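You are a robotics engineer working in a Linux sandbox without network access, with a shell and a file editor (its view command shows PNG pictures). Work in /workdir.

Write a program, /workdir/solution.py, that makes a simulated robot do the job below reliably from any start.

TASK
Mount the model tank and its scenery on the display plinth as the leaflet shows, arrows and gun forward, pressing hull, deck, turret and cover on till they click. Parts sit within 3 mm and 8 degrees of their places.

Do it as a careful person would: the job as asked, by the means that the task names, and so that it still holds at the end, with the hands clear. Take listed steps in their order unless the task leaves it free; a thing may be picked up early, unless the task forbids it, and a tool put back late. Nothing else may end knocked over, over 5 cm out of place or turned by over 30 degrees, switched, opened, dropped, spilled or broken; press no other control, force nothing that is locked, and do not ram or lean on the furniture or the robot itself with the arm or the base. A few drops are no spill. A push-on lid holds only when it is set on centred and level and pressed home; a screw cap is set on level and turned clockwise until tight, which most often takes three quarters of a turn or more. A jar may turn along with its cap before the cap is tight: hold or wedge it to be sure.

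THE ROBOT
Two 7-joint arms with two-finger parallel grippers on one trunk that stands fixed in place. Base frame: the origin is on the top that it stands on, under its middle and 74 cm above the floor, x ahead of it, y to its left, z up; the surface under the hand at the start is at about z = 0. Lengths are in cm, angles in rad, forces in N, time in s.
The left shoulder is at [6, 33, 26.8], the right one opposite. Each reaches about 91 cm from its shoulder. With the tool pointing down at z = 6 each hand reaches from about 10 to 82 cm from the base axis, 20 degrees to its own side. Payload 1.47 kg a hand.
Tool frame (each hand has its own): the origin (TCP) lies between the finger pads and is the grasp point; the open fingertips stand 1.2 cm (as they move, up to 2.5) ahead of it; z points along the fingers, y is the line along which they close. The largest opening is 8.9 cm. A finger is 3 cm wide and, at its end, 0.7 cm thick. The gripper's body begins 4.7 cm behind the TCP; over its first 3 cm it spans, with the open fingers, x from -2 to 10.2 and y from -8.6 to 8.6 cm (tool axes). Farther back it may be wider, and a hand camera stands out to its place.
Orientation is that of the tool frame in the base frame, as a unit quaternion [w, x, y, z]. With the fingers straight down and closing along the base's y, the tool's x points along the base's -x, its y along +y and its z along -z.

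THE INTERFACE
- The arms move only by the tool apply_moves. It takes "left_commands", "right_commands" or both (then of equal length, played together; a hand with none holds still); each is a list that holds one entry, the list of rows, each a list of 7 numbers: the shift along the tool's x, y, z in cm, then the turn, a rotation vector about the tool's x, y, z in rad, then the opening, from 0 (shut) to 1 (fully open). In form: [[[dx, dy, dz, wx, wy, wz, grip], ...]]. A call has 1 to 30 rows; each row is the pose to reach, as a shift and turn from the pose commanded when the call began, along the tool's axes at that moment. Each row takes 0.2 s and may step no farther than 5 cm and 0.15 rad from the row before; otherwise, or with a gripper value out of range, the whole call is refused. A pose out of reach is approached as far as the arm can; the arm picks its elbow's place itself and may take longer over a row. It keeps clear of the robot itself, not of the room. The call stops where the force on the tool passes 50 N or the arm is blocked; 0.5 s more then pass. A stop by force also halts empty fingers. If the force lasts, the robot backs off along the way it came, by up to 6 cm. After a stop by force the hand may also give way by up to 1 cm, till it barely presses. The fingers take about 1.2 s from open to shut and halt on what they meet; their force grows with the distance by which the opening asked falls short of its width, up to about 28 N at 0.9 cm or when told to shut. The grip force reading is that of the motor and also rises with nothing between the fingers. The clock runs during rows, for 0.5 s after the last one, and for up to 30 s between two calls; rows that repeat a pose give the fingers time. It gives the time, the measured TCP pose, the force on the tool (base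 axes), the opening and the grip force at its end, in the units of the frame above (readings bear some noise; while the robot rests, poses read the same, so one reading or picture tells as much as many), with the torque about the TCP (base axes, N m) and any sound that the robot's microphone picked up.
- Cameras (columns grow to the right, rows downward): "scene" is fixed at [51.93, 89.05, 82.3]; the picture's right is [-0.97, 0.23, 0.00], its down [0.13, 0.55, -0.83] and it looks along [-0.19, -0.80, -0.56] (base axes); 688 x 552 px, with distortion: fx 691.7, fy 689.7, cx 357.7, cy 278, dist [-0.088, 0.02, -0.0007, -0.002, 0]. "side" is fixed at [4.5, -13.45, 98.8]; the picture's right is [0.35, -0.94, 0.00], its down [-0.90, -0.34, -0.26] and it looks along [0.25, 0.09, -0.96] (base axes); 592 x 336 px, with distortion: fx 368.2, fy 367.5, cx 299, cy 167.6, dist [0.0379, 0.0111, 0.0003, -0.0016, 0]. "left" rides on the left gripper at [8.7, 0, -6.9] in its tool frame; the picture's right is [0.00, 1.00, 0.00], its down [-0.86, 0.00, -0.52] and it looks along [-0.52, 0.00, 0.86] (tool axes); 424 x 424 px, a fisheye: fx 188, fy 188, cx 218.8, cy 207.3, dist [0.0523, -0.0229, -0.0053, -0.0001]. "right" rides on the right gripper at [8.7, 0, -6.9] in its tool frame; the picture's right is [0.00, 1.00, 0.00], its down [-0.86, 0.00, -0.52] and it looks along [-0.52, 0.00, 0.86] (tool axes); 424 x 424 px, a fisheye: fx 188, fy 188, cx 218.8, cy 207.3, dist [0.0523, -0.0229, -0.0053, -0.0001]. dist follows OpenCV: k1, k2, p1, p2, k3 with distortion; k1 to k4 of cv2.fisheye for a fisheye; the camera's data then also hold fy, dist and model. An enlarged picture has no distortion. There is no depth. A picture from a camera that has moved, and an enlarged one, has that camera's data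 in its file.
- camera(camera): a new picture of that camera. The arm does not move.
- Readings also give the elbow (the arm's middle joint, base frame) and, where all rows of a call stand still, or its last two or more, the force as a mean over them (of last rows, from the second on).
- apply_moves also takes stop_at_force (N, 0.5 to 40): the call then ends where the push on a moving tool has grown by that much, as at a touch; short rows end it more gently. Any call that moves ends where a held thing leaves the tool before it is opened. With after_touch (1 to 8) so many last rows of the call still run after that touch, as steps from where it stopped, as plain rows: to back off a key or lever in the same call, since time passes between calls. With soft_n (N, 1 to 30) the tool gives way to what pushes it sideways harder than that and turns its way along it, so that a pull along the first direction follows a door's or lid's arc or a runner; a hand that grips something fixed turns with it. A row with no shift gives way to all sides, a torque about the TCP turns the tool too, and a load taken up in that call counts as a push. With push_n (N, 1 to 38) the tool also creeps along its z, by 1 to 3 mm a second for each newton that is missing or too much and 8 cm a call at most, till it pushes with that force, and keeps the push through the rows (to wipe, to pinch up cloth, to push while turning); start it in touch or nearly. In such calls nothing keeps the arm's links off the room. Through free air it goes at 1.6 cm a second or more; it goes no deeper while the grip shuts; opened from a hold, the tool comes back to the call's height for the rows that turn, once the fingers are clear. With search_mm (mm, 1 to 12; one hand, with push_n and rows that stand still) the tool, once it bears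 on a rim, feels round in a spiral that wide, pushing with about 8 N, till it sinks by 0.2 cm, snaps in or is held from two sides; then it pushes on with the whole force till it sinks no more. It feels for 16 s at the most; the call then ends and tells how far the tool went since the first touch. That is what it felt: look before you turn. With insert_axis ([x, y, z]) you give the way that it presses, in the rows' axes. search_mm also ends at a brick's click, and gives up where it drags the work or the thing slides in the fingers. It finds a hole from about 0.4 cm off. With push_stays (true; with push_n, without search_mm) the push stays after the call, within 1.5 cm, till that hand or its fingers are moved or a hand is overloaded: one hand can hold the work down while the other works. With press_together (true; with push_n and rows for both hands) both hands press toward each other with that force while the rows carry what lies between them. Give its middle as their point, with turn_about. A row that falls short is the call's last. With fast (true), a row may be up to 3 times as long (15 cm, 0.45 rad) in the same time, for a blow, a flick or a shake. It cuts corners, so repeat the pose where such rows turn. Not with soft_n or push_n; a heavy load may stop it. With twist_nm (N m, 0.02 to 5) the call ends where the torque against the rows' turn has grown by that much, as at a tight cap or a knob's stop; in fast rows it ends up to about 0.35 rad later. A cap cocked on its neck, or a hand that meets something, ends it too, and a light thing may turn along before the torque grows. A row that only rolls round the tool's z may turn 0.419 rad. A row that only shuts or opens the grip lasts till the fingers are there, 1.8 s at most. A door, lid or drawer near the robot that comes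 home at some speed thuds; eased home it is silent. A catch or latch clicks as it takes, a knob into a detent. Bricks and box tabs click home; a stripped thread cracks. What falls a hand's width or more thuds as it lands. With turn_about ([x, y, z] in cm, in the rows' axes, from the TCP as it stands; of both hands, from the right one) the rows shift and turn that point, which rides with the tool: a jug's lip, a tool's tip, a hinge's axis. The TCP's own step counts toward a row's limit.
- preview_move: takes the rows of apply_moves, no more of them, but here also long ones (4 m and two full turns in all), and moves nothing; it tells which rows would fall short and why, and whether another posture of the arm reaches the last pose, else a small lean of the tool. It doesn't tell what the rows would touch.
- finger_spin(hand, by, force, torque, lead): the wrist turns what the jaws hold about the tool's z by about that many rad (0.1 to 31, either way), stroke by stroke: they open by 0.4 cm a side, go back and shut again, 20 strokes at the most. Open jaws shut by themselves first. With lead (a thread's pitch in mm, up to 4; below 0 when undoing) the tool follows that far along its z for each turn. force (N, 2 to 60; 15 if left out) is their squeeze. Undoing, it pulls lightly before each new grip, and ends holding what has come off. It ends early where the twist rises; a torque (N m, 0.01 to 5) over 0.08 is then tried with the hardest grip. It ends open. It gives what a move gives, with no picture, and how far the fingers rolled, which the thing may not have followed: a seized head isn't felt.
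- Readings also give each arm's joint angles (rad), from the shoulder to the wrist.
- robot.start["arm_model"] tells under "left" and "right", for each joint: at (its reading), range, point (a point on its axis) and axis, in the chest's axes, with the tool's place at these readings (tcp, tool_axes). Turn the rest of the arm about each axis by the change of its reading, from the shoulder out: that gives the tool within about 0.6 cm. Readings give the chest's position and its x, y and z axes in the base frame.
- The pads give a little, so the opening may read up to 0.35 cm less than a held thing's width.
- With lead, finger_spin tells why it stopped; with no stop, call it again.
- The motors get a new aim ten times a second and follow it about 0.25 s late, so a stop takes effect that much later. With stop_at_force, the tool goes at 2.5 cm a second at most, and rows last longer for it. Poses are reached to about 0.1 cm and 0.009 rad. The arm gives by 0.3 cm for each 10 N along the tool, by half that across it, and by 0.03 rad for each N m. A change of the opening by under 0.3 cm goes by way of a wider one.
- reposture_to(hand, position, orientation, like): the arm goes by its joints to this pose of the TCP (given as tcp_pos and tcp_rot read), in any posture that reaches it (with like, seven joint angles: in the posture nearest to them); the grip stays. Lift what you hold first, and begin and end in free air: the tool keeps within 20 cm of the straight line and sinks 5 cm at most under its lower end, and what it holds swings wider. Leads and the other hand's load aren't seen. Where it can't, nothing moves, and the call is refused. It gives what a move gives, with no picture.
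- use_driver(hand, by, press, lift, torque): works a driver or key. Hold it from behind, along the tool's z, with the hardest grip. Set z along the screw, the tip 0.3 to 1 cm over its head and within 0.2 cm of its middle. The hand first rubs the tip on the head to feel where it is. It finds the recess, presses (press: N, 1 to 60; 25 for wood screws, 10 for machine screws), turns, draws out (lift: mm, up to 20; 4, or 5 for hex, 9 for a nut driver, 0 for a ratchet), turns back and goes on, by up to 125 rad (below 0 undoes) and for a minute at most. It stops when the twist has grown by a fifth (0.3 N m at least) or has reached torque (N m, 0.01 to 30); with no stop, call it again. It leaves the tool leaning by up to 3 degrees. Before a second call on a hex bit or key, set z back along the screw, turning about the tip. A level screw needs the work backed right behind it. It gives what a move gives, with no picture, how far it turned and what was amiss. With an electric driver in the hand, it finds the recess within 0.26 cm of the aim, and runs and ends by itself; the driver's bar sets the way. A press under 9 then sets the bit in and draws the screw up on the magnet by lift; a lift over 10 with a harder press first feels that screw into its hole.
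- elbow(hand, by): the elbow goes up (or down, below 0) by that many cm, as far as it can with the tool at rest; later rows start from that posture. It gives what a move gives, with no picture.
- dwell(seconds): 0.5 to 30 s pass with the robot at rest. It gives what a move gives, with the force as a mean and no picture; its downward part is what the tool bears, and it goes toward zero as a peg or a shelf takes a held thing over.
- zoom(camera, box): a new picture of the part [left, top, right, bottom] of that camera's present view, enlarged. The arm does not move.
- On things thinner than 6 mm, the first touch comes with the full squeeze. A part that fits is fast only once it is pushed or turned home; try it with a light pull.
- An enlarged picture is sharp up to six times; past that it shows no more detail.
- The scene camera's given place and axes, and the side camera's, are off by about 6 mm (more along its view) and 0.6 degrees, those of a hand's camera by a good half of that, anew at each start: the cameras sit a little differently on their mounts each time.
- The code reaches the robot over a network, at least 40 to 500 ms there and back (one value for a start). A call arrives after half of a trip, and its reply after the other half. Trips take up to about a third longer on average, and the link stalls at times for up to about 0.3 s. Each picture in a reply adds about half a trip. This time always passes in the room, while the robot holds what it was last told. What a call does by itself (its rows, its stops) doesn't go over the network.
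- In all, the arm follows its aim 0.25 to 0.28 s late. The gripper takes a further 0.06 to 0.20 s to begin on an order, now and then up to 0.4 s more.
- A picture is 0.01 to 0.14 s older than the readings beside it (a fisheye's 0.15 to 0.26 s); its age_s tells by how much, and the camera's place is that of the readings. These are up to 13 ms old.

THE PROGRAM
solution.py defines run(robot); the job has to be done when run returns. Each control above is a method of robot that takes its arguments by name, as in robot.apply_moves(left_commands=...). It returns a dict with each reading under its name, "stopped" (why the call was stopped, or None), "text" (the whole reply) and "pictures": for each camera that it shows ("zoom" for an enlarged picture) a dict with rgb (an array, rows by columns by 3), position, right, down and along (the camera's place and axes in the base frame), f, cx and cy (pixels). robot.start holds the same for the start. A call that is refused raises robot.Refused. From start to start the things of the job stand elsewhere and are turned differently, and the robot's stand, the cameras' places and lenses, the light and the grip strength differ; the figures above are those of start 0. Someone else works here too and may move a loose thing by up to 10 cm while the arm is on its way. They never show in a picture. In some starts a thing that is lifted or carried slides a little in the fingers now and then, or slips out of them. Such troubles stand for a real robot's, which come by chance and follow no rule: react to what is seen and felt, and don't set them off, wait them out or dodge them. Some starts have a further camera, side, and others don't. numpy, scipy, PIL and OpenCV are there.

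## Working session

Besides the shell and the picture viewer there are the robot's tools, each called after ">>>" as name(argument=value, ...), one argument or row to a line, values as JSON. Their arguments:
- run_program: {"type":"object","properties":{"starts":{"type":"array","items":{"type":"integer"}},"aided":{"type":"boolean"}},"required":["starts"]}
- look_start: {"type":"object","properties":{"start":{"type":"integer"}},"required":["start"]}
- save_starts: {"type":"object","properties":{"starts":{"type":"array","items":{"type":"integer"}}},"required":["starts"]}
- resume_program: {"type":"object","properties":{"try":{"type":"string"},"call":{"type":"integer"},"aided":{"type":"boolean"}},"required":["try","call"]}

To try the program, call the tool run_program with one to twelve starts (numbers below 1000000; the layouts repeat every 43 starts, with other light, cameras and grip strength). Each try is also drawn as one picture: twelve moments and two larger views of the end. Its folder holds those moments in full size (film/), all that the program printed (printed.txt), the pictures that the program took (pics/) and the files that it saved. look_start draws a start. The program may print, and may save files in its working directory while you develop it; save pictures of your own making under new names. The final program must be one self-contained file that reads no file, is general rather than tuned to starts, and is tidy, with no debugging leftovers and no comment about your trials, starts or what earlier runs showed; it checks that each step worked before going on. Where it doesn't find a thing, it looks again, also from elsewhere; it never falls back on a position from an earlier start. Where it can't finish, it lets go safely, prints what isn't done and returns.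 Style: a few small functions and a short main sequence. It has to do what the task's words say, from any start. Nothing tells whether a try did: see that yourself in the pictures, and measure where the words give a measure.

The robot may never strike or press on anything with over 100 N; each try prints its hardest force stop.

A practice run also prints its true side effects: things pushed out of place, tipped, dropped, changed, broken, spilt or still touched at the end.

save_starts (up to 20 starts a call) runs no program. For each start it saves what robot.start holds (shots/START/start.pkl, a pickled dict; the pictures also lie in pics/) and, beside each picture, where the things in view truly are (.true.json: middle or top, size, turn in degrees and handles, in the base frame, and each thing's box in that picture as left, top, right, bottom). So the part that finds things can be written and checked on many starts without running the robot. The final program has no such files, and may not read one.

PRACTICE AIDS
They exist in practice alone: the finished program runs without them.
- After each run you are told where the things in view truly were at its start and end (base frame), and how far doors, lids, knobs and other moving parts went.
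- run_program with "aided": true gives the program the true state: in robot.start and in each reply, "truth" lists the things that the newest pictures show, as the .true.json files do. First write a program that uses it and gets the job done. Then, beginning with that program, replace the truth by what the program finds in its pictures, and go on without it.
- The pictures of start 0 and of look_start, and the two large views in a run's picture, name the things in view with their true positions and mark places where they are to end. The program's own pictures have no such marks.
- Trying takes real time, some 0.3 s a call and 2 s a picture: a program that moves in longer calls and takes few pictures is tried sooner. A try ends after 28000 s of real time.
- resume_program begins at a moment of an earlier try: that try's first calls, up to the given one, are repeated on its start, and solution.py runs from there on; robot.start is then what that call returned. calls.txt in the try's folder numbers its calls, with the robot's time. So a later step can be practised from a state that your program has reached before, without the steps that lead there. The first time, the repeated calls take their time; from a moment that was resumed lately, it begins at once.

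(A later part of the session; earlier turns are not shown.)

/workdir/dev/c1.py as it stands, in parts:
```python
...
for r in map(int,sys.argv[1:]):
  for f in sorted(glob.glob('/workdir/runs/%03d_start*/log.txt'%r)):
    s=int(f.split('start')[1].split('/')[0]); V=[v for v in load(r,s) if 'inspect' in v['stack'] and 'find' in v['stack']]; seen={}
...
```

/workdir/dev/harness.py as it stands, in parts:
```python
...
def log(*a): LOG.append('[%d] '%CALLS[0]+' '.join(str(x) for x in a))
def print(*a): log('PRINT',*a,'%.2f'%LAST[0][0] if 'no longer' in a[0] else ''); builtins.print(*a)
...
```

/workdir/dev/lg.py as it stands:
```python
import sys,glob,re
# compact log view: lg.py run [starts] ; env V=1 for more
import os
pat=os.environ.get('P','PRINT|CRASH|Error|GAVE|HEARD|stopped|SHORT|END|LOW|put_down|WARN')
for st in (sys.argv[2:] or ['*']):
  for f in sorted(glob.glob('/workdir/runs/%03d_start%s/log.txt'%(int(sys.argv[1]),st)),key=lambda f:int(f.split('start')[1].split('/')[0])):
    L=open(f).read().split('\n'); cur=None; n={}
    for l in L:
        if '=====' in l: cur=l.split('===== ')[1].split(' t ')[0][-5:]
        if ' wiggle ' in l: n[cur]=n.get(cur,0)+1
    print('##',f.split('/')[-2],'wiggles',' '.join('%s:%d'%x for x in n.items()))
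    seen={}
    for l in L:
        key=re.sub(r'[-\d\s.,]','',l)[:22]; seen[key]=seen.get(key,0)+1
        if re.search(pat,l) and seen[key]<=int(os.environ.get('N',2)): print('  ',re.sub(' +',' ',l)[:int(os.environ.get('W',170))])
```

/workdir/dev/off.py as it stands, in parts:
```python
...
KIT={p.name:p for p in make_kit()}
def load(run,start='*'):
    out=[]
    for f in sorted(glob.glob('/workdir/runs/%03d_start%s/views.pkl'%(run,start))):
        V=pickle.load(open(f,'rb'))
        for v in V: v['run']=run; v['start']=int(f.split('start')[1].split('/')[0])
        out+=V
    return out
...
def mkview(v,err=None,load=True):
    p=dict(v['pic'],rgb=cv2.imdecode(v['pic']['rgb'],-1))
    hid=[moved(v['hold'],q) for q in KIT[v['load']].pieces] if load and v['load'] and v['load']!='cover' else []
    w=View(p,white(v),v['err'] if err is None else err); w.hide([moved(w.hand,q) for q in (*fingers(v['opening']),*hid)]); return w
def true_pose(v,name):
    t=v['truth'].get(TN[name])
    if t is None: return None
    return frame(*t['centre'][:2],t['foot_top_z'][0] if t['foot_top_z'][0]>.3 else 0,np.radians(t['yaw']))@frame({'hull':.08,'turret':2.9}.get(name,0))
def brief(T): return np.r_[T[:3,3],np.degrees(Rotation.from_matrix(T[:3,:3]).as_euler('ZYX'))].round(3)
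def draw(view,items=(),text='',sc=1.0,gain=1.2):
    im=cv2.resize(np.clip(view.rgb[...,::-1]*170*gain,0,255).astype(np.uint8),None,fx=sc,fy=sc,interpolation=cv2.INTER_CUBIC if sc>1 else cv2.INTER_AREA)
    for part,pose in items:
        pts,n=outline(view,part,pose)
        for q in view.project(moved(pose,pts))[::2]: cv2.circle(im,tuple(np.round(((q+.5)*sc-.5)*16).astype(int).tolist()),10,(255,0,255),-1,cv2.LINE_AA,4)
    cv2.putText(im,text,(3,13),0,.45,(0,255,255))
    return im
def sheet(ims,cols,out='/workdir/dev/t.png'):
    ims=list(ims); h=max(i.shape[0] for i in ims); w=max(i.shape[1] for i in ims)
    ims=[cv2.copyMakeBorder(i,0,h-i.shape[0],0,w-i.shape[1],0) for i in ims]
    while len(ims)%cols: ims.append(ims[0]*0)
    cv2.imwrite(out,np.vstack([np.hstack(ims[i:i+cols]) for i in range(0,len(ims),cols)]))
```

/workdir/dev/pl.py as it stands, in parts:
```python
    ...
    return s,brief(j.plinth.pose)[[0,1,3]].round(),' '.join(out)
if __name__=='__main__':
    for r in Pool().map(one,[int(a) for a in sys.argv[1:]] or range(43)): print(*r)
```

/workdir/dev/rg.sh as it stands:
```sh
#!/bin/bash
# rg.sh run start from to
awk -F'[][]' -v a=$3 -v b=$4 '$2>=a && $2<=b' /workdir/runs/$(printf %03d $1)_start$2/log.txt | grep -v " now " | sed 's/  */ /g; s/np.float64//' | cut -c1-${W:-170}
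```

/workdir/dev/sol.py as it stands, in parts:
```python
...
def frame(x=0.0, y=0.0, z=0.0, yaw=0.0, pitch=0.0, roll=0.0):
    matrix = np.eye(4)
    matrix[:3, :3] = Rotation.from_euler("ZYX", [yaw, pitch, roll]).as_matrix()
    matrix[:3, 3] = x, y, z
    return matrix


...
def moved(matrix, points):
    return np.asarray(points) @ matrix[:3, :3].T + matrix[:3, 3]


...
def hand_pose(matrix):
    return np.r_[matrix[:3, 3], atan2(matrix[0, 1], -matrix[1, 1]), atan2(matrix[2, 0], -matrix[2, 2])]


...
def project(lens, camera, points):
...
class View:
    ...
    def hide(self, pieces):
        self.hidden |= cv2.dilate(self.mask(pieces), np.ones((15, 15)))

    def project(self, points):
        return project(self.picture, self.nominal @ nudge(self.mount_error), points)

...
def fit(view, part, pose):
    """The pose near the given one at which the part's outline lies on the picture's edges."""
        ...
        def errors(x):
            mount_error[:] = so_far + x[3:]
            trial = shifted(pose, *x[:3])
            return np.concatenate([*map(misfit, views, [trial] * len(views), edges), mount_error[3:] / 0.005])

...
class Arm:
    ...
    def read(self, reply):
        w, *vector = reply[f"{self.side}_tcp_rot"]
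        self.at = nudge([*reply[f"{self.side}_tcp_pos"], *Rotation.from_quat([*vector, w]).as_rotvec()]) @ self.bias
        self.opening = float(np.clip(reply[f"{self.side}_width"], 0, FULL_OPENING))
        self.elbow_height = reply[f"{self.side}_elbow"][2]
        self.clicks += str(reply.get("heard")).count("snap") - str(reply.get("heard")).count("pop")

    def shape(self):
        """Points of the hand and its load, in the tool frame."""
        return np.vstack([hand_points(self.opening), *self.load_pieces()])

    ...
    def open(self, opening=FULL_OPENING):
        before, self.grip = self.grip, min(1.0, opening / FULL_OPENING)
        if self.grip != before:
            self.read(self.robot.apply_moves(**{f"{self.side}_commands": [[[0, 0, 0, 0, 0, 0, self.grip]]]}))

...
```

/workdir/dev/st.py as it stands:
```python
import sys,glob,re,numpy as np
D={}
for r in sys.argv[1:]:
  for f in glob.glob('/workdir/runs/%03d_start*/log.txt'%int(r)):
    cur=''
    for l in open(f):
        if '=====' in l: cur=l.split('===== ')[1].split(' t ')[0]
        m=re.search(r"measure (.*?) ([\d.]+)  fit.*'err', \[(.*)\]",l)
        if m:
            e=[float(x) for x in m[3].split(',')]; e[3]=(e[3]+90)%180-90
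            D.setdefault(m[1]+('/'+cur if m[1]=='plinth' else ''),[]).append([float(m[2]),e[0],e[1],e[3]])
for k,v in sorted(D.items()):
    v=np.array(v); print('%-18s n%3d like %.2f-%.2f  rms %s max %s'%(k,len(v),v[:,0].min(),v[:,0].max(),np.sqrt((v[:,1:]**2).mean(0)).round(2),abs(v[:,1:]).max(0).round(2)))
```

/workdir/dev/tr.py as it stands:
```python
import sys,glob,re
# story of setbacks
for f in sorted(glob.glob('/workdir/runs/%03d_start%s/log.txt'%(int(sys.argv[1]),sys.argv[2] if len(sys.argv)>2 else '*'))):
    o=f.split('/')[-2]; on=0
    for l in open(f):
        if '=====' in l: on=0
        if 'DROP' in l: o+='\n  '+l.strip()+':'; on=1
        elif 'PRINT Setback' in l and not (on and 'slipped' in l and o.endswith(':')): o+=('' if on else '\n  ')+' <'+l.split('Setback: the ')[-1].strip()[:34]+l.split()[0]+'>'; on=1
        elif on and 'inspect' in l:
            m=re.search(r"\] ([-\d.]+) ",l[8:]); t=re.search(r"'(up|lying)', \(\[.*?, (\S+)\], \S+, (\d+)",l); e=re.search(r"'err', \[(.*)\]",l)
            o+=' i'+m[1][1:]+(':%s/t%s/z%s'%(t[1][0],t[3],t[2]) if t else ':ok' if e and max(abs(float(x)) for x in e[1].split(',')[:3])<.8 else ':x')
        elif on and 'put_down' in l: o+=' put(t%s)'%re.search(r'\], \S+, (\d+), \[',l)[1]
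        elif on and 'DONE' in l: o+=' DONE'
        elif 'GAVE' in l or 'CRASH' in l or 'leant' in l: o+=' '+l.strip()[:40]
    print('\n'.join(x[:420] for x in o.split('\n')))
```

```bash
cd /workdir/dev; python3 tr.py 46; P="CRASH|GAVE|HEARD" python3 lg.py 46
```

```text
046_start27
  [194] DROP deck 7: i.92:ok i.96:ok DONE
   <turret was no longer there. 0.51[253]> i.94:ok DONE
  [304] DROP cover 7: i.36:u/t90/z2.9 i.49:u/t90/z2.9 i.51:u/t90/z2.9 i.55:l/t90/z2.9 <cover was no longer there. 0.05[331]> i.48:u/t90/z2.9 i.52:u/t90/z2.9 i.46:u/t90/z2.9 i.53:u/t90/z2.9 <cover was no longer there. 0.50[357]> i.47:u/t90/z2.9 i.52:u/t90/z2.9 i.17:u/t90/z2.9 i.50:u/t90/z2.9 i.45:u/t90/z2.9 i.17:u/t90/z2.9 i.23:u/t90/z2.9 i.53:u/t90/z2.9 <cover was no longer there. 0.50[401]> i.52:u/t90/z2.9 i.51:u/t9
046_start28
  [245] DROP turret 5: i.89:l/t180/z0.7 i.94:l/t180/z0.7 put(t180) i.95:l/t180/z0.7 put(t0) i.93:ok DONE
  [358] DROP cover 4: i.48:u/t90/z3.8 i.48:u/t90/z3.8 i.50:u/t90/z3.8 i.52:u/t90/z3.8 i.48:u/t90/z3.8 i.36:u/t90/z3.8 i.47:u/t90/z3.8 i.27:u/t90/z3.8 i.20:u/t90/z3.8 i.20:u/t90/z3.8 i.31:u/t90/z3.8 i.37:u/t90/z3.8 <fingers met something on their way[425]> i.51:u/t90/z3.8 i.52:u/t90/z3.8 i.33:u/t90/z3.8 i.50:u/t90/z3.8 i.41:u/t90/z3.8 i.50:u/t90/z3.8 i.48:u/t90/z3.8 i.28:u/t90/z3.8 i.28:u/t90/z3.8 i.50:u/t90/z3.8 <cov
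046_start32
  [189] DROP deck 7: i.88:l/t180/z0.5 i.96:l/t180/z0.5 put(t0) i.97:ok <deck slipped out of the fingers.[258]> i.96:ok put(t0) i.97:ok DONE
   <fingers met something on their way[345]> i.80:ok
  [374] DROP cover 4: i.67:ok DONE
046_start33
   <plinth was no longer there. 0.75[143]> put(t0) i.82:ok i.98:ok
  [282] DROP deck 6: i.94:ok i.96:ok DONE
  [368] DROP cover 4: i.71:ok DONE
046_start34
   <drums slipped out of the fingers.[135]> i.96:ok DONE
   <tree slipped out of the fingers.[187]> i.94:l/t99/z0.8 put(t99) i.91:l/t99/z0.8 put(t0) i.98:ok DONE
   <turret slipped out of the fingers.[331]> i.92:ok
  [362] DROP turret 6: i.90:ok i.93:ok DONE
  [431] DROP cover 7: i.36:u/t90/z2.9 i.45:u/t90/z2.9 i.43:u/t90/z2.9 i.53:u/t90/z2.9 i.49:u/t90/z2.9 i.46:u/t90/z2.9 i.32:u/t90/z2.9 i.30:u/t90/z2.9 i.41:u/t90/z2.9 i.28:u/t90/z2.9 i.45:u/t90/z2.9 <cover was no longer there. 0.42[493]> i.45:u/t90/z2.9 i.45:u/t90/z2.9 i.48:u/t90/z2.9 i.50:u/t90/z2.9 i.44:u/t90/z2.9 i.25:u/t90/z2.9 i.44:u/t90/z2.9 i.30:u/t90/z2.9 i.26:u/t90/z2.9 i.33:u/t90/z2.9 i.11:u/t90/z2.9 i.14:u/
   <fingers met something on their way[639]> i.91:l/t99/z0.8 i.92:l/t99/z0.8 i.91:l/t99/z0.8 put(t99) i.93:l/t99/z0.8 put(t0) i.98:ok i.92:l/t99/z0.8 <tree slipped out of the fingers.[762]> i.94:l/t99/z0.8 put(t99) i.85:l/t99/z0.8 <tree slipped out of the fingers.[818]> i.90:l/t99/z0.8 put(t0) [851] GAVE UP tree ([31.7, -24.8, 2.1], 
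046_start36
   <right arm fell short.[187]> i.94:ok <plinth was no longer there. 0.51[217]> put(t0) i.94:ok i.94:ok <plinth was no longer there. 0.54[255]> put(t0) i.94:ok i.94:ok <right arm fell short.[288]> i.94:ok <right arm fell short.[312]> i.94:ok <left arm fell short.[340]> i.94:ok <left arm fell short.[368]> i.94:ok DONE
   <deck was no longer there. 0.12[415]> i.98:ok DONE
  [468] DROP turret 7: i.93:ok DONE
   <cover slipped out of the fingers.[516]> i.75:ok
  [546] DROP cover 6: i.48:u/t90/z2.9 i.28:l/t90/z2.9 i.49:u/t90/z2.9 i.49:u/t90/z2.9 i.47:u/t90/z2.9 i.28:u/t90/z2.9 i.52:u/t90/z2.9 i.44:u/t90/z2.9 i.21:u/t90/z2.9 i.28:u/t90/z2.9 i.28:u/t90/z2.9 <fingers did not close on the cover[611]> i.48:u/t90/z2.9 i.37:u/t90/z2.9 i.48:u/t90/z2.9 i.49:u/t90/z2.9 i.40:u/t90/z2.9 i.21:u/t90/z2.9 i.48:u/t90/z2.9 i.46:u/t90/z2.9 i.25:u/t90/z2.9 i.46:u/t90/z2.9 i.30:u/t90/z2.9 i.28
046_start37
   <drums was no longer there. 0.22[122]> i.94:ok DONE
  [217] DROP deck 7: i.95:l/t180/z0.5 put(t180) i.97:l/t180/z0.5 put(t0) i.97:ok DONE
  [337] DROP cover 6: i.61:ok DONE
046_start38
  [211] DROP turret 5: i.95:l/t180/z0.7 put(t180) i.91:l/t180/z0.7 put(t0) i.91:ok DONE
  [312] DROP cover 5: i.43:u/t90/z2.9 i.46:u/t90/z2.9 i.23:u/t90/z2.9 i.46:u/t90/z2.9 i.43:u/t90/z2.9 i.28:u/t90/z2.9 i.35:u/t90/z2.9 i.39:u/t90/z2.9 i.16:u/t90/z2.9 i.23:u/t90/z2.9 i.28:u/t90/z2.9 i.24:u/t90/z2.9 i.26:u/t90/z2.9 i.31:u/t90/z2.9 <cover was no longer there. 0.40[386]> i.44:u/t90/z2.9 i.39:u/t90/z2.9 i.48:u/t90/z2.9 i.41:u/t90/z2.9 i.44:u/t90/z2.9 i.42:u/t90/z2.9 i.33:u/t90/z2.9 i.28:u/t90/z2.9 i.41:u/
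046_start39
  [193] DROP deck 4: i.97:ok DONE
  [266] DROP cover 7: i.74:ok DONE
046_start40
  [175] DROP hull 5: i.92:ok i.94:ok DONE
  [283] DROP cover 7: i.67:ok DONE
046_start41
  [193] DROP hull 6: i.67:u/t180/z0.9 i.69:u/t180/z0.9 i.81:l/t180/z0.9 put(t180) i.85:l/t180/z0.9 put(t0) i.94:ok DONE
  [344] DROP cover 4: i.72:ok DONE
## 046_start27 wiggles wall:1 plate:1 drums:1 tree:1
   [873] GAVE UP cover ([31.9, -22.1, 2.9], -154.0, 90, [0.0, 5.8])
## 046_start28 wiggles wall:1 plate:1 drums:1
   [1041] GAVE UP cover ([40.4, 6.4, 3.8], 44.0, 90, [0.0, 7.6])
## 046_start32 wiggles wall:1 plate:1 drums:1 cover:2
## 046_start33 wiggles wall:1 plate:1 drums:1 tree:1
## 046_start34 wiggles wall:1 plate:1 drums:1 tree:1 hull:1
   [851] GAVE UP tree ([31.7, -24.8, 2.1], -98.0, 0, [0.0, 4.2])
## 046_start36 wiggles wall:1 plate:2 drums:1 tree:1 hull:1
   [1305] GAVE UP cover ([30.8, -18.4, 2.9], -135.0, 90, [0.0, 5.8])
## 046_start37 wiggles wall:1 plate:1 drums:1
## 046_start38 wiggles wall:1 plate:1 tree:1
   [1293] GAVE UP cover ([44.7, 1.2, 2.9], 91.0, 90, [0.0, 5.8])
## 046_start39 wiggles wall:1 plate:1 drums:1 tree:1 hull:1
## 046_start40 wiggles wall:1 plate:1 cover:1
## 046_start41 wiggles wall:1 plate:1 drums:3 tree:1 cover:1
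```

```bash
cd /workdir/dev; cat > q2.py <<'E'
from off import *
ims=[]; keep=[]
for s,c in ((27,304),(28,358),(34,431),(36,546),(38,312)):
    V=[v for v in load(46,s) if v['call']>c and v['tag']=='cover']
    keep+=V[:70]
    n=0
    for v in V:
        if 'inspect' not in v['stack']: continue
        w=mkview(v); p=true_pose(v,'cover'); px=w.project(p[None,:3,3])[0]
        if (px>100).all() and (px<np.array(w.rgb.shape[:2][::-1])-100).all() and n<2:
            ims.append(cv2.resize(draw(w,[],'%d %d'%(s,v['call']),gain=1),(380,380))); n+=1
pickle.dump(keep,open('cover46.pkl','wb'))
sheet(ims,4)
E
python3 q2.py
cat > q3.py <<'E'
import glob,re,collections
C=collections.Counter(); n=0
for f in sorted(glob.glob('/workdir/runs/*/log.txt')):
    L=open(f).read().split('\n')
    for i,l in enumerate(L):
        if 'picked w' in l: n+=1
        if 'slipped' in l and not any('DROP' in x for x in L[i-3:i]):
            name=l.split('the ')[1].split(' slipped')[0]; C[name]+=1
            if name=='cover': print(f.split('/')[-2],[re.sub(' +',' ',x)[:110] for x in L[i-1:i+2:2]])
print(C,n)
E
python3 q3.py
```

```text
027_start3 ['[306] right [19.39 18.07 12.51] F [0.3, -0.3, 0.0] w 0.0 stopped in row 7 (right hand): the held thing left th', '[309] recover cover ([19.3, 18.1, 2.9], 85.0, 0, [0.0, 5.8])']
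030_start44 ['[218] right [29.2 21.27 12.62] F [-0.5, -0.2, -0.2] w 0.03 stopped in row 8 (right hand): the held thing left ', "[227] inspect cover [30. 21.] 0.69 ('err', [0.05, -0.08, 0.0, -2.0])"]
045_start23 ['[289] right [23.68 8.98 12.46] F [1.5, 0.1, 0.8] w 5.29 stopped in row 8 (right hand): the held thing left the', "[298] inspect cover [26. 17.] 0.77 ('err', [0.12, -0.17, 0.0, 0.0])"]
046_start36 ['[516] right [39.98 19.3 12.55] F [0.8, 0.4, 0.0] w 5.24 stopped in row 7 (right hand): the held thing left the', "[525] inspect cover [40. 19.] 0.75 ('err', [0.04, 0.22, 0.0, -179.0])"]
Counter({'wall': 4, 'turret': 4, 'cover': 4, 'deck': 4, 'drums': 4, 'tree': 4, 'name plate': 2, 'hull': 1}) 492
```

View /workdir/dev/t.png

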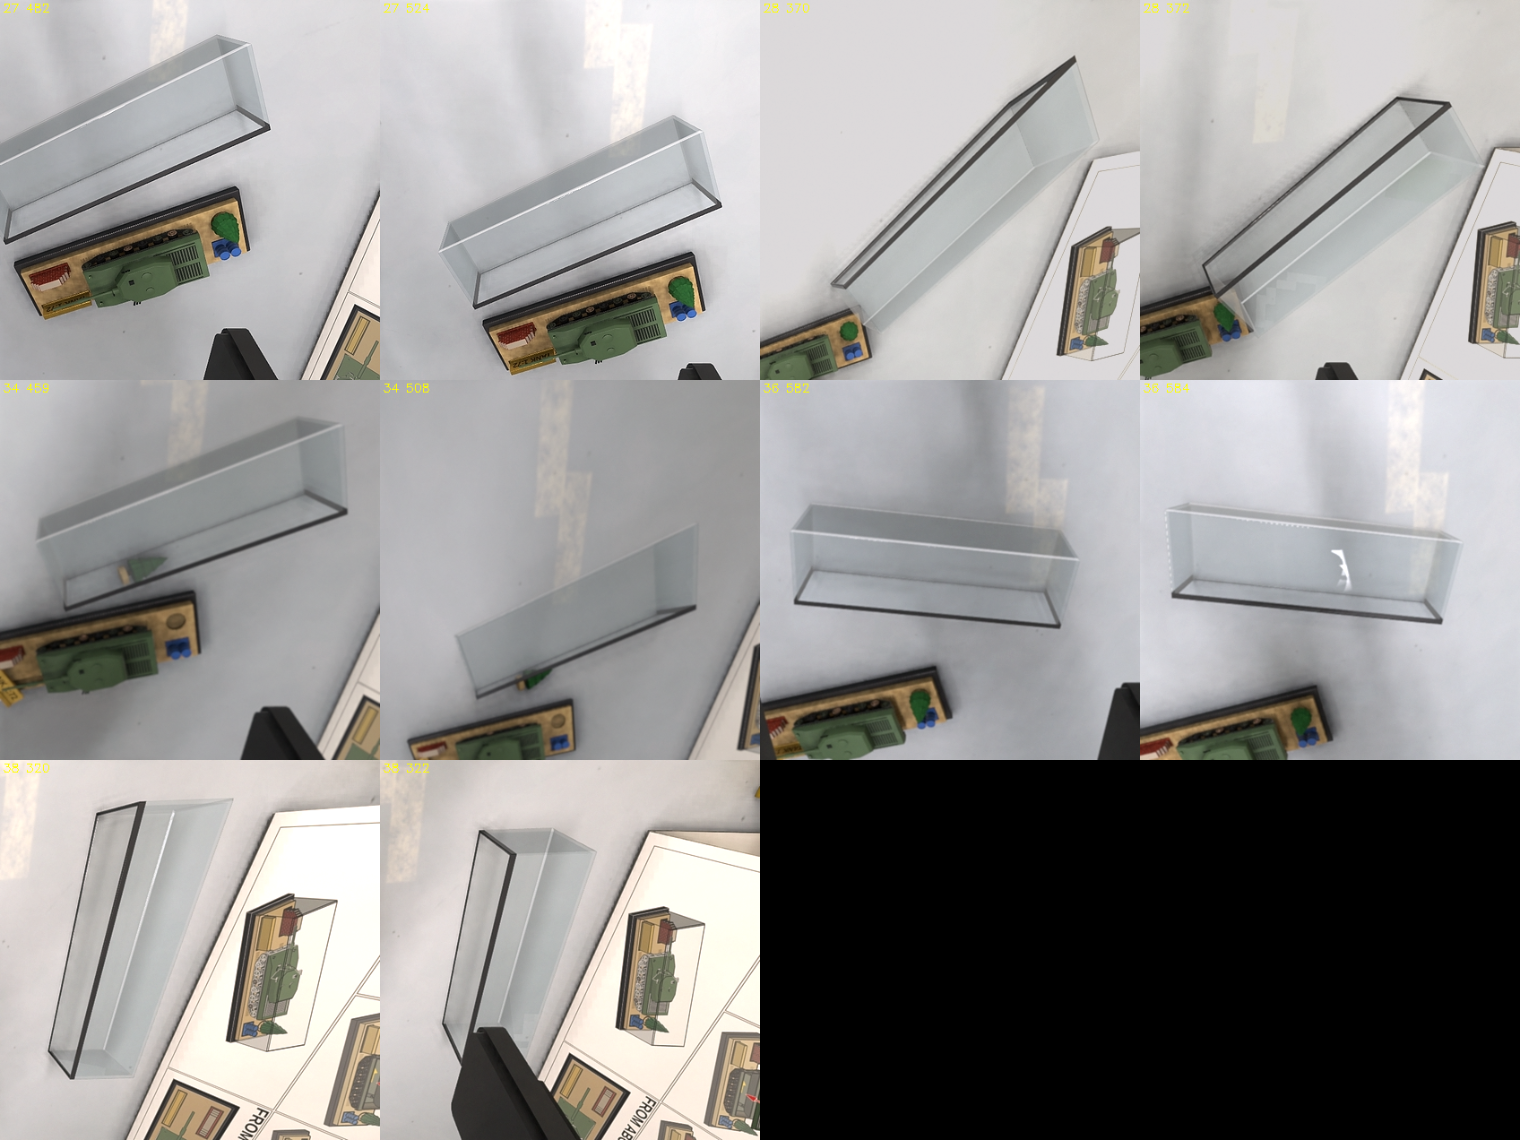

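```bash
cd /workdir/dev; W=200 ./rg.sh 46 36 178 402 | grep -v "MOVED tracked\|inspect\|in_seat" | sed 's/hand would fall short//' | cut -c1-175; echo; ./rg.sh 46 33 136 160 | grep -v "MOVED min"; echo;  ./rg.sh 46 32 338 356; echo; grep "in_seat" ../runs/046_start34/log.txt | cut -c1-120 | tail -8
```

```text
[178] wiggle 18 -0.04 0
[179] touch -0.04 [0.1, -0.5, 1.0] 0 ('off', [0.05, -0.1, -0.0, -66.0], 'tilt', 0)
[182] DONE tree ('off', [0.05, -0.1, -0.0, -66.0], 'tilt', 0)
[182] ===== hull t 395.0
[183] preview right right : row 9 (row 9: the arm would meet the robot's body; short by 1.0 cm and 0.0 rad; another posture of the arm reaches the la
[183] choose 9 ('right', [21.13, -31.84, 3.41, 1.75, 0.56], [19.1, -2.16, 5.21, -2.87, 0.56], (4.4))
[185] measure hull 0.94 fit moved 0.06 ('err', [-0.03, 0.09, 0.0, -0.26])
[187] right [ 21. -31.77 4.44] F [-0.7, -0.4, 0.1] w 5.65 None ['SHORT']
[187] PRINT Setback: the right arm fell short. 
[192] WARN untangled right
[200] measure plinth 0.95 fit moved 0.01 ('err', [0.09, -0.02, 0.0, -0.51])
[205] preview right right : row 9 (row 9: the arm would meet the robot's body; short by 0.9 cm and 0.0 rad; another posture of the arm reaches the la
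[205] preview right right : row 9 (row 9: the arm would meet the robot's body; short by 1.1 cm and 0.0 rad; another posture of the arm reaches the la
[205] preview right right : row 9 (row 9: the arm would meet the robot's body; short by 1.2 cm and 0.0 rad; another posture of the arm reaches the la
[205] choose 9 ('right', [21.0, -31.45, 3.37, 1.75, 0.73], [19.11, -2.16, 5.17, -2.87, 0.73], (7.3))
[207] measure hull 0.93 fit moved 0.02 ('err', [0.0, 0.1, 0.0, -0.27])
[210] measure hull 0.90 fit moved 0.12 ('err', [-0.12, 0.1, 0.0, -0.3])
[215] picked w 4.09 11.4 3.54
[217] PRINT Setback: the plinth was no longer there. 0.51
[221] touch -0.06 [0.5, -0.9, 0.1] 0 ('off', [-6.16, -28.73, -1.8, -96.0], 'tilt', 0)
[223] put_down [ 20.99 -31.44 0. -79.3 0. 0. ] ([21.0, -31.4, 0.9], -80.0, 0, [0.0, 1.8])
[238] measure plinth 0.94 fit moved 0.11 ('err', [0.08, -0.0, 0.0, -0.54])
[243] preview right right : row 9 (row 9: the arm would meet the robot's body; short by 2.0 cm and 0.0 rad; another posture of the arm reaches the la
[243] preview right right : row 9 (row 9: the arm would meet the robot's body; short by 0.9 cm and 0.0 rad; another posture of the arm reaches the la
[243] preview right right : row 9 (row 9: the arm would meet the robot's body; short by 1.2 cm and 0.0 rad; another posture of the arm reaches the la
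[243] preview right right : row 9 (row 9: the arm would meet the robot's body; short by 1.1 cm and 0.0 rad; another posture of the arm reaches the la
[243] choose 9 ('right', [21.13, -31.38, 3.37, 1.75, 0.73], [19.09, -2.15, 5.17, -2.87, 0.73], (8.7))
[245] measure hull 0.93 fit moved 0.07 ('err', [0.03, 0.04, 0.0, 0.41])
[248] measure hull 0.90 fit moved 0.11 ('err', [-0.08, 0.06, 0.0, 0.4])
[253] picked w 4.08 11.5 3.53
[255] PRINT Setback: the plinth was no longer there. 0.54
[259] touch 0.01 [-0.4, 0.3, -1.9] 0 ('off', [-6.16, -28.73, -1.8, -96.0], 'tilt', 0)
[261] put_down [ 21.06 -31.39 0. -79.6 0. 0. ] ([21.0, -31.4, 0.9], -80.0, 0, [0.0, 1.8])
[276] measure plinth 0.93 fit moved 0.08 ('err', [0.09, 0.0, 0.0, -0.49])
[281] preview right right : row 9 (row 9: the arm would meet the robot's body; short by 2.1 cm and 0.0 rad; another posture of the arm reaches the la
[281] preview right right : row 9 (row 9: the arm would meet the robot's body; short by 0.8 cm and 0.0 rad; another posture of the arm reaches the la
[281] preview right right : row 9 (row 9: the arm would meet the robot's body; short by 1.1 cm and 0.0 rad; another posture of the arm reaches the la
[281] preview right right : row 9 (row 9: the arm would meet the robot's body; short by 1.0 cm and 0.0 rad; another posture of the arm reaches the la
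[281] choose 9 None
[281] preview right right : row 9 (row 9: the arm would meet the robot's body; short by 2.1 cm and 0.0 rad; another posture of the arm reaches the la
[281] preview right right : row 9 (row 9: the arm would meet the robot's body; short by 2.1 cm and 0.0 rad; another posture of the arm reaches the la
[281] preview right right : row 9 (row 9: the arm would meet the robot's body; short by 2.1 cm and 0.0 rad; another posture of the arm reaches the la
[281] preview right right : row 9 (row 9: the arm would meet the robot's body; short by 2.1 cm and 0.0 rad; another posture of the arm reaches the la
[281] preview right right : row 9 (row 9: the arm would meet the robot's body; short by 2.1 cm and 0.0 rad; another posture of the arm reaches the la
[281] preview right right : row 9 (row 9: the arm would meet the robot's body; short by 2.1 cm and 0.0 rad; another posture of the arm reaches the la
[281] preview right right : row 9 (row 9: the arm would meet the robot's body; short by 2.1 cm and 0.0 rad; another posture of the arm reaches the la
[283] preview left_ left : row 7, 8, 9, 10, 11 (row 7: the arm would meet the other arm; short by 9.2 cm and 0.175 rad; another posture of the arm re
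[283] preview left_ left : row 7, 8, 9, 10, 11 (row 7: the arm would meet the other arm; short by 9.2 cm and 0.175 rad; another posture of the arm re
[283] preview left_ left : row 7, 8, 9, 10, 11 (row 7: the arm would meet the other arm; short by 9.2 cm and 0.175 rad; another posture of the arm re
[283] preview left_ left : row 7, 8, 9, 10, 11 (row 7: the arm would meet the other arm; short by 9.2 cm and 0.175 rad; another posture of the arm re
[283] preview left_ left : row 7, 8, 9, 10, 11 (row 7: the arm would meet the other arm; short by 9.2 cm and 0.175 rad; another posture of the arm re
[283] preview left_ left : row 7, 8, 9, 10, 11 (row 7: the arm would meet the other arm; short by 9.2 cm and 0.175 rad; another posture of the arm re
[284] preview right right : row 9 (row 9: the arm would meet the robot's body; short by 1.0 cm and 0.0 rad; another posture of the arm reaches the la
[284] preview right right : row 9 (row 9: the arm would meet the robot's body; short by 1.0 cm and 0.0 rad; another posture of the arm reaches the la
[284] choose 9 ('right', [21.13, -31.42, 3.37, -1.4, -0.38], [33.89, -9.38, 3.37, -0.79, -0.38], (7.4))
[286] measure hull 0.94 fit moved 0.04 ('err', [0.11, 0.07, 0.0, 0.14])
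[288] right [ 21.12 -31.55 8.87] F [-0.4, 0.0, 0.2] w 5.68 None ['SHORT']
[288] PRINT Setback: the right arm fell short. 
[293] WARN untangled right
[301] measure plinth 0.95 fit moved 0.02 ('err', [0.09, -0.01, 0.0, -0.48])
[306] preview right right : row 9 (row 9: the arm would meet the robot's body; short by 0.8 cm and 0.0 rad; another posture of the arm reaches the la
[306] preview right right : row 9 (row 9: the arm would meet the robot's body; short by 1.1 cm and 0.0 rad; another posture of the arm reaches the la
[306] preview right right : row 9 (row 9: the arm would meet the robot's body; short by 1.1 cm and 0.0 rad; another posture of the arm reaches the la
[306] choose 9 None
[307] preview left_ left : row 7, 8, 9, 10, 11 (row 7: the arm would meet the other arm; short by 8.6 cm and 0.157 rad; another posture of the arm re
[307] preview left_ left : row 7, 8, 9, 10, 11 (row 7: the arm would meet the other arm; short by 8.6 cm and 0.157 rad; another posture of the arm re
[307] preview left_ left : row 7, 8, 9, 10, 11 (row 7: the arm would meet the other arm; short by 8.6 cm and 0.157 rad; another posture of the arm re
[307] preview left_ left : row 7, 8, 9, 10, 11 (row 7: the arm would meet the other arm; short by 8.6 cm and 0.157 rad; another posture of the arm re
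[307] preview left_ left : row 7, 8, 9, 10, 11 (row 7: the arm would meet the other arm; short by 8.6 cm and 0.157 rad; another posture of the arm re
[307] preview left_ left : row 7, 8, 9, 10, 11 (row 7: the arm would meet the other arm; short by 8.6 cm and 0.157 rad; another posture of the arm re
[307] preview left_ left : row 7, 8, 9, 10, 11 (row 7: the arm would meet the other arm; short by 8.6 cm and 0.157 rad; another posture of the arm re
[308] choose 9 ('right', [21.13, -31.42, 3.41, -1.4, -0.52], [33.89, -9.38, 3.41, -0.79, -0.52], (7.8))
[310] measure hull 0.94 fit moved 0.09 ('err', [0.17, 0.08, 0.0, 0.14])
[312] right [ 21.11 -31.61 4.45] F [0.4, -0.3, -0.1] w 5.66 None ['SHORT']
[312] PRINT Setback: the right arm fell short. 
[317] WARN untangled right
[325] measure plinth 0.95 fit moved 0.03 ('err', [0.06, -0.04, 0.0, -0.49])
[329] choose 9 None
[330] preview left_ left : row 7, 8, 9, 10, 11 (row 7: the arm would meet the other arm; short by 8.2 cm and 0.157 rad; another posture of the arm re
[330] preview left_ left : row 7, 8, 9, 10, 11 (row 7: the arm would meet the other arm; short by 8.2 cm and 0.157 rad; another posture of the arm re
[330] preview left_ left : row 7, 8, 9, 10, 11 (row 7: the arm would meet the other arm; short by 8.2 cm and 0.157 rad; another posture of the arm re
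[330] preview left_ left : row 7, 8, 9, 10, 11 (row 7: the arm would meet the other arm; short by 8.2 cm and 0.157 rad; another posture of the arm re
[330] preview left_ left : row 7, 8, 9, 10, 11 (row 7: the arm would meet the other arm; short by 8.2 cm and 0.157 rad; another posture of the arm re
[330] preview left_ left : row 7, 8, 9, 10, 11 (row 7: the arm would meet the other arm; short by 8.2 cm and 0.157 rad; another posture of the arm re
[330] preview left_ left : row 7, 8, 9, 10, 11, 12 (row 7: the arm would meet the other arm; short by 8.2 cm and 0.157 rad; another posture of the ar
[330] choose 9 None
[331] choose 40 ('left', [20.79, -31.79, 4.61, 0.79, -0.38], [18.49, -26.24, 4.61, 0.79, -0.38], (5.6))
[334] measure hull 0.90 fit moved 0.07 ('err', [-0.19, 0.14, 0.0, 0.22])
[337] touch 0.64 [-0.4, -0.3, -0.8] 0 ('off', [-6.16, -28.73, -1.8, -96.0], 'tilt', 0)
[339] DRAGGED [ 18.83 -25.9 0. -80. 0. 0. ] ([18.7, -26.2, 0.9], -80.0, 0, [0.0, 1.8])
[340] left [ 18.57 -26.43 15.52] F [0.3, -0.6, 0.4] w 0.0 None ['SHORT']
[340] PRINT Setback: the left arm fell short. 
[343] left [ 18.55 -26.44 15.5 ] F [0.2, 0.7, -0.1] w 0.8 None ['SHORT']
[344] WARN untangled left
[353] measure plinth 0.94 fit moved 0.08 ('err', [0.12, 0.02, 0.0, -0.52])
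[357] choose 9 None
[357] choose 9 None
[359] choose 40 ('left', [18.27, -26.22, 4.61, 0.0, -0.38], [15.97, -20.68, 4.61, 0.0, -0.38], (7.6))
[362] measure hull 0.91 fit moved 0.05 ('err', [-0.19, 0.02, 0.0, 0.1])
[365] touch 0.59 [-0.2, -0.1, 0.0] 0 ('off', [-7.03, -23.07, -1.8, -96.0], 'tilt', 0)
[367] DRAGGED [ 16.45 -20.68 0. -80. 0. 0. ] ([16.3, -20.9, 0.9], -80.0, 0, [0.0, 1.8])
[368] left [ 16.06 -20.87 13.33] F [-0.2, 0.4, 0.1] w 0.0 None ['SHORT']
[368] PRINT Setback: the left arm fell short. 
[371] left [ 16.06 -20.86 13.31] F [0.3, 0.6, -0.2] w 0.8 None ['SHORT']
[372] WARN untangled left
[381] measure plinth 0.95 fit moved 0.04 ('err', [0.09, -0.01, 0.0, -0.48])
[386] choose 9 ('right', [16.5, -20.98, 3.24, -1.4, 0.21], [19.11, -2.16, 5.04, 0.27, 0.21], (7.1))
[389] measure hull 0.95 fit moved 0.13 ('err', [0.13, 0.11, 0.0, -0.52])
[392] measure hull 0.94 fit moved 0.06 ('err', [0.03, 0.08, 0.0, -0.46])
[397] picked w 4.13 12.2 3.58
[399] measure plinth 0.67 fit moved 0.05 ('err', [0.04, -0.04, 0.0, -0.39])
[402] light grip 2.5

[136] measure tree 0.96 fit moved 0.01 ('err', [0.15, -0.01, 0.0, 146.91])
[141] picked w 1.96 14.3 1.41
[143] PRINT Setback: the plinth was no longer there. 0.75
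[147] touch -0.03 [-0.1, -0.1, 0.1] 0 ('off', [-19.65, 14.72, -1.3, 105.0], 'tilt', 0)
[149] put_down [ 32.83 -18.95 0. 68.91 0. 0. ] ([32.9, -18.7, 2.1], -78.0, 0, [0.0, 4.2])
[156] inspect plinth [22. -2.] 0.82 LOW ('err', [-0.06, 0.2, 0.0, -2.0])

[340] DONE turret ('off', [0.07, -0.05, 0.0, -0.0], 'tilt', 0)
[340] ===== cover t 754.1
[341] choose 9 ('right', [35.25, 17.77, 5.12, -0.26, 0.0], [37.72, -16.55, 6.12, 1.5, 0.0], (0.2))
[343] measure cover 0.63 fit moved 0.18 ('err', [0.12, 0.03, 0.0, -1.08])
[345] MOVED clear display cover [35.4, 17.6, 2.9] 163.0 -> [39.7, 22.3, 2.9] 165.0 0
[345] WARN guard [-0.03 -0. 1.93] 4 F [-0.7, -1.8, 1.1]
[345] PRINT Setback: the fingers met something on their way down to the cover. 
[354] inspect cover [40. 22.] 0.80 ('err', [-0.26, -0.01, 0.0, 0.0])
[356] measure plinth 0.97 fit moved 0.04 ('err', [0.08, 0.04, 0.0, -0.07])

[627] WARN in_seat name plate 0.48 ('off', [-1.44, 0.58, 0.4, -73.0], 'tilt', 96)
[628] WARN in_seat tree 0.01 ('off', [-0.9, 2.78, -1.3, -102.0], 'tilt', 99)
[652] WARN in_seat name plate 0.07 ('off', [-1.44, 0.58, 0.4, -73.0], 'tilt', 96)
[656] WARN in_seat name plate 0.48 ('off', [-1.44, 0.58, 0.4, -73.0], 'tilt', 96)
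[776] WARN in_seat name plate 0.06 ('off', [-1.44, 0.58, 0.4, -73.0], 'tilt', 96)
[780] WARN in_seat name plate 0.49 ('off', [-1.44, 0.58, 0.4, -73.0], 'tilt', 96)
[831] WARN in_seat name plate 0.06 ('off', [-1.44, 0.58, 0.4, -73.0], 'tilt', 96)
[835] WARN in_seat name plate 0.49 ('off', [-1.44, 0.58, 0.4, -73.0], 'tilt', 96)
```

```bash
cd /workdir/dev; sed -i 's/(\[\\d.\]+)  fit/([\\d.]+) +fit/' st.py; python3 st.py 45 46; cat > q2.py <<'E'
from off import *
ims=[]
for r,s,cs in ((46,33,(143,154,156)),(46,36,(217,399)),(45,22,(287,)),(46,34,(652,656))):
    for v in load(r,s):
        if v['call'] in cs:
            w=mkview(v); im=draw(w,[(KIT['plinth'],v['poses']['plinth'])],'%d %d'%(s,v['call']),gain=1); im[w.hidden>0]=im[w.hidden>0]*.7+(0,0,50)
            ims.append(cv2.resize(im,(380,380)))
sheet(ims,4)
E
python3 q2.py
```

```text
cover              n 59 like 0.44-0.87  rms [0.17 0.11 0.43] max [0.46 0.23 1.08]
deck               n 69 like 0.72-0.98  rms [0.09 0.08 0.37] max [0.38 0.19 0.87]
drums              n 54 like 0.87-0.97  rms [0.1  0.07 0.3 ] max [0.19 0.19 0.64]
hull               n 71 like 0.88-0.96  rms [0.15 0.06 0.38] max [0.46 0.15 2.05]
name plate         n 44 like 0.86-0.96  rms [0.11 0.07 0.32] max [0.21 0.16 0.66]
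plinth/cover       n 47 like 0.59-0.97  rms [0.05 0.07 0.37] max [0.09 0.14 0.62]
plinth/deck        n 36 like 0.65-0.96  rms [0.06 0.09 0.3 ] max [0.13 0.18 0.55]
plinth/drums       n 28 like 0.64-0.95  rms [0.77 0.07 0.29] max [4.07 0.16 0.57]
plinth/hull        n 35 like 0.66-0.96  rms [0.07 0.07 0.36] max [0.12 0.16 0.57]
plinth/name plate  n 23 like 0.74-0.96  rms [0.07 0.07 0.3 ] max [0.15 0.17 0.56]
plinth/tree        n 37 like 0.83-0.95  rms [0.05 0.09 0.31] max [0.13 0.19 0.66]
plinth/turret      n 38 like 0.59-0.95  rms [0.06 0.07 0.32] max [0.12 0.19 0.55]
plinth/wall        n 22 like 0.70-0.95  rms [0.06 0.08 0.28] max [0.14 0.2  0.49]
tree               n 53 like 0.79-0.98  rms [ 0.09  0.06 48.28] max [ 0.41  0.14 89.25]
turret             n 60 like 0.80-0.95  rms [0.07 0.05 0.3 ] max [0.21 0.12 0.77]
wall               n 53 like 0.73-0.89  rms [0.09 0.07 0.36] max [0.24 0.13 0.92]
```

View /workdir/dev/t.png

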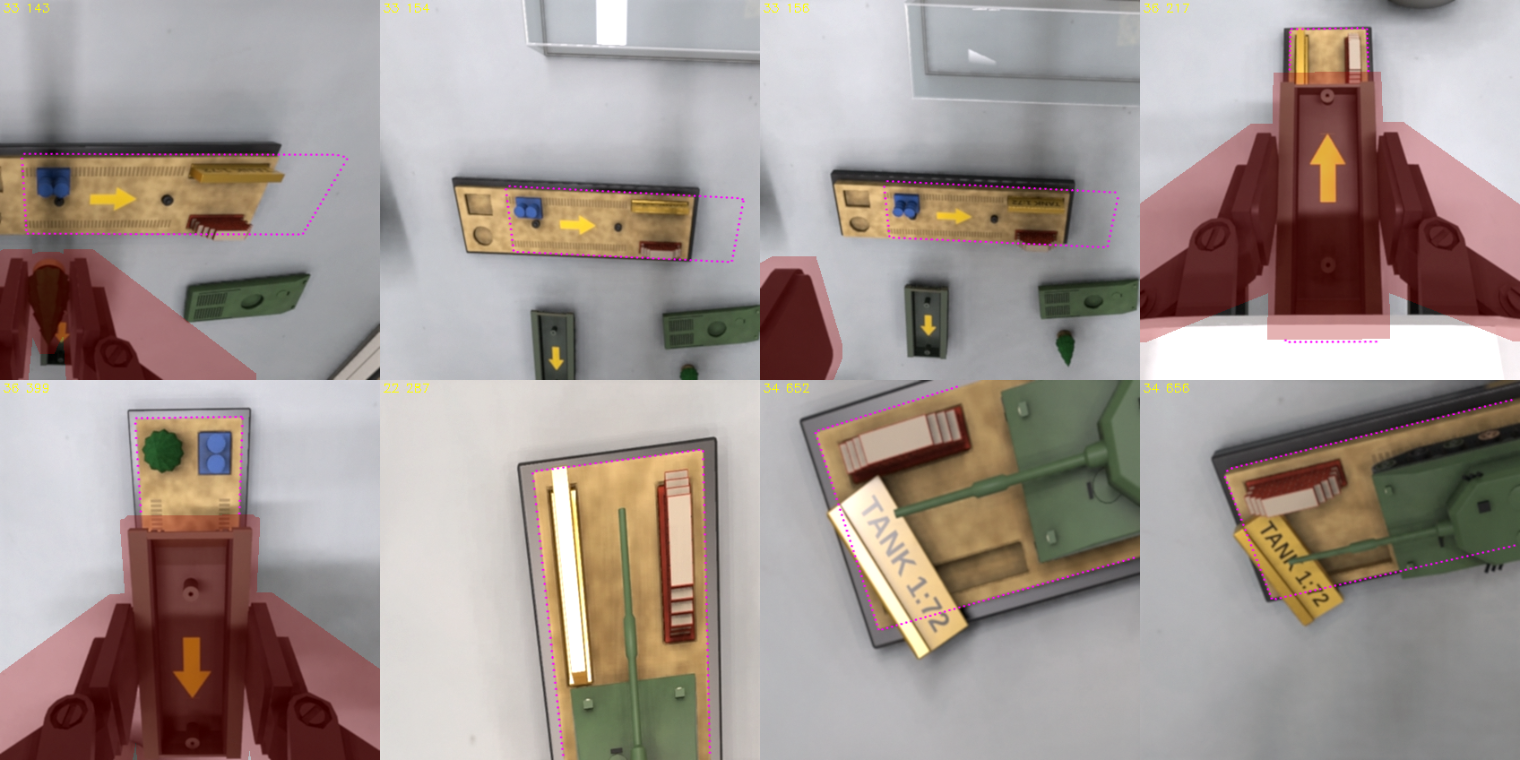

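```bash
cd /workdir/dev; ./rg.sh 46 33 100 132; cat > q2.py <<'E'
from off import *
ims=[]
for v in load(46,33):
    if 108<v['call']<128 and 'insert' in v['stack']:
        w=mkview(v); im=draw(w,[(KIT['plinth'],v['poses']['plinth'])],'%d'%(v['call']),gain=1); im[w.hidden>0]=im[w.hidden>0]*.7+(0,0,50)
        ims.append(im)
sheet(ims,1)
E
python3 q2.py
```

```text
[101] touch 0.48 [0.1, -0.3, 0.2] 0 ('off', [-0.23, 0.32, 0.5, 180.0], 'tilt', 0)
[103] touch 0.44 [-0.1, -0.1, 1.0] 0 ('off', [-0.22, 0.03, 0.5, 180.0], 'tilt', 0)
[104] MOVED display plinth [22.0, -2.1, 1.2] 177.0 -> [22.2, -2.2, 1.2] 177.0 0
[104] wiggle 18 -0.04 0
[105] touch -0.04 [-0.3, -0.3, 0.5] 0 ('off', [-0.01, -0.06, 0.0, 180.0], 'tilt', 1)
[108] DONE name plate ('off', [-0.01, -0.06, 0.0, 180.0], 'tilt', 0)
[108] ===== drums t 260.6
[109] choose 9 ('right', [22.05, 18.97, 3.65, 0.61, -0.52], [14.17, -0.5, 4.95, -0.05, -0.52], (5.1))
[111] measure drums 0.95 fit moved 0.04 ('err', [-0.11, -0.16, 0.0, -0.22])
[114] measure drums 0.93 fit moved 0.07 ('err', [-0.19, -0.12, 0.0, -0.54])
[118] MOVED miniature oil drums [22.4, 18.5, 0.9] 36.0 -> [22.4, 18.6, 1.7] 36.0 0
[119] picked w 0.82 9.9 0.49
[121] measure plinth 0.86 fit moved 3.98 ('err', [-4.07, 0.14, 0.0, -0.01])
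[125] touch 0.88 [-0.1, -0.2, 0.5] 0 ('off', [-4.24, 0.43, 0.9, 180.0], 'tilt', 0)
[127] touch 0.49 [0.8, -0.3, 1.3] 0 ('off', [-4.22, 0.13, 0.5, 180.0], 'tilt', 0)
[130] DONE drums ('off', [-4.22, 0.13, 0.5, 180.0], 'tilt', 0)
[130] ===== tree t 304.8
[131] choose 9 ('right', [32.56, -18.43, 3.2, 1.22, 0.0], [18.1, -3.33, 4.5, 1.52, 0.0], (1.6))
```

View /workdir/dev/t.png

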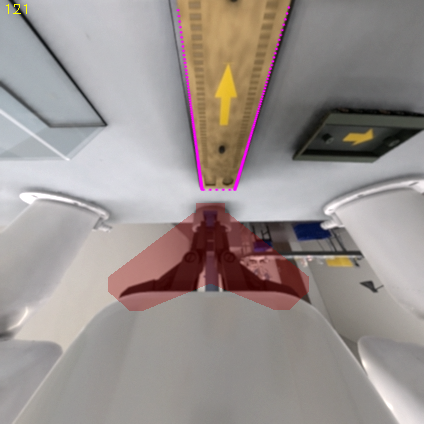

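```bash
cd /workdir/dev; cat > q4.py <<'E'
from off import *
import sol,os
if not os.path.exists('pl46.pkl'):
    D=[]
    for r in (45,46):
        for f in glob.glob('/workdir/runs/%03d_start*'%r):
            s=int(f.split('start')[1])
            if (r,s) in ((45,4),(45,9)): continue
            D+=[v for v in load(r,s) if 'insert' in v['stack'] and 'measure' in v['stack'] and (s,v['call'])!=(33,143)]
    pickle.dump(D,open('pl46.pkl','wb'))
D=pickle.load(open('pl46.pkl','rb')); P=KIT['plinth']; names=list(KIT)[1:]
def mk(k,robust):
    def solve(errors,count,reach):
        c=max(.7,reach/4)
        def res(x):
            e=errors(x)/c
            return np.r_[c*np.sign(e)*np.sqrt(np.log1p(e*e)),k*x]
        if robust: return least_squares(lambda x: np.r_[errors(x), k * x], np.zeros(count), loss="cauchy",f_scale=c, x_scale="jac", max_nfev=15,bounds=(-robust,robust)).x
        return least_squares(res,np.zeros(count),x_scale='jac',max_nfev=15).x
    return solve
VAR={'old':sol.solve,'lin3':mk(3,0),'lin10':mk(10,0),'lin20':mk(20,0),'b.25':mk(3,.25)}
def one(v):
    w=mkview(v); prior=v['poses']['plinth']; T=true_pose(v,'plinth')
    w.hide([moved(prior@frame(*KIT[n].seat),q) for n in names[:names.index(v['tag'])] for q in KIT[n].pieces])
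    out=[]
    for k,f in VAR.items():
        sol.solve=f
        for d in (0,.3,-.3):
            out.append(brief(inv(T)@fit(w,P,prior@frame(d,d/2)))[[0,1,3]])
    return np.reshape(out,(len(VAR),3,3)),hand_pose(w.hand)[4]
if __name__=='__main__':
    from multiprocessing import Pool
    R=Pool(2).map(one,D); E=np.array([r[0] for r in R]); tilt=np.degrees([r[1] for r in R]).round()
    for i,k in enumerate(VAR): print(k,'rms',np.sqrt((E[:,i]**2).mean(0)).ravel().round(2),'max',abs(E[:,i]).max(0).ravel().round(2))
    for t in np.unique(tilt): print(t,(tilt==t).sum(),np.sqrt((E[tilt==t,2]**2).mean((0,1))).round(2),abs(E[tilt==t,2]).max((0,1)).round(2))
    for j in np.argsort(-abs(E[:,2,:,:2]).max((1,2)))[:6]: print(D[j]['start'],D[j]['call'],D[j]['tag'],tilt[j],E[j,2].ravel().round(2))
E
time python3 q4.py
```

```text
old rms [0.32 0.08 0.31 0.38 0.09 0.34 0.41 0.08 0.32] max [4.07 0.49 0.74 4.13 0.64 1.18 4.39 0.34 0.73]
lin3 rms [0.27 0.08 0.31 0.32 0.09 0.34 0.34 0.08 0.32] max [3.44 0.49 0.78 3.1  0.64 1.18 3.21 0.35 0.73]
lin10 rms [0.08 0.09 0.32 0.22 0.09 0.34 0.25 0.08 0.33] max [0.61 0.54 0.81 0.62 0.64 1.18 0.63 0.35 0.9 ]
lin20 rms [0.07 0.09 0.32 0.25 0.1  0.39 0.28 0.08 0.37] max [0.33 0.5  0.86 0.6  0.64 1.18 0.62 0.19 1.44]
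b.25 rms [0.09 0.09 0.31 0.22 0.09 0.34 0.25 0.08 0.32] max [0.73 0.49 0.8  0.62 0.64 1.18 1.2  0.34 0.73]
-30.0 7 [0.24 0.14 0.24] [0.63 0.19 0.52]
-22.0 10 [0.13 0.07 0.3 ] [0.36 0.12 0.7 ]
-12.0 10 [0.21 0.1  0.34] [0.44 0.17 0.63]
-0.0 133 [0.2  0.09 0.33] [0.62 0.64 1.18]
12.0 6 [0.18 0.05 0.32] [0.59 0.08 0.59]
22.0 4 [0.22 0.07 0.32] [0.45 0.11 0.54]
42.0 2 [0.11 0.08 0.53] [0.12 0.13 0.9 ]
5 507 deck 0.0 [-0.01  0.54 -0.03  0.42  0.64 -1.18 -0.01  0.35 -0.07]
33 121 drums -30.0 [-0.61  0.15 -0.03 -0.3   0.15  0.04 -0.63  0.14 -0.03]
22 206 deck -0.0 [-0.33  0.09  0.03 -0.08  0.09  0.05 -0.62  0.09  0.02]
32 332 turret 0.0 [ 0.05  0.04 -0.12  0.62  0.04 -0.13  0.04  0.03 -0.21]
37 172 tree 0.0 [-0.08 -0.03  0.05 -0.08 -0.03  0.03 -0.6  -0.03  0.05]
23 268 turret 12.0 [-0.29  0.   -0.36  0.04  0.   -0.37 -0.59  0.   -0.34]
real	0m49.129s
user	1m18.022s
sys	0m16.546s
```

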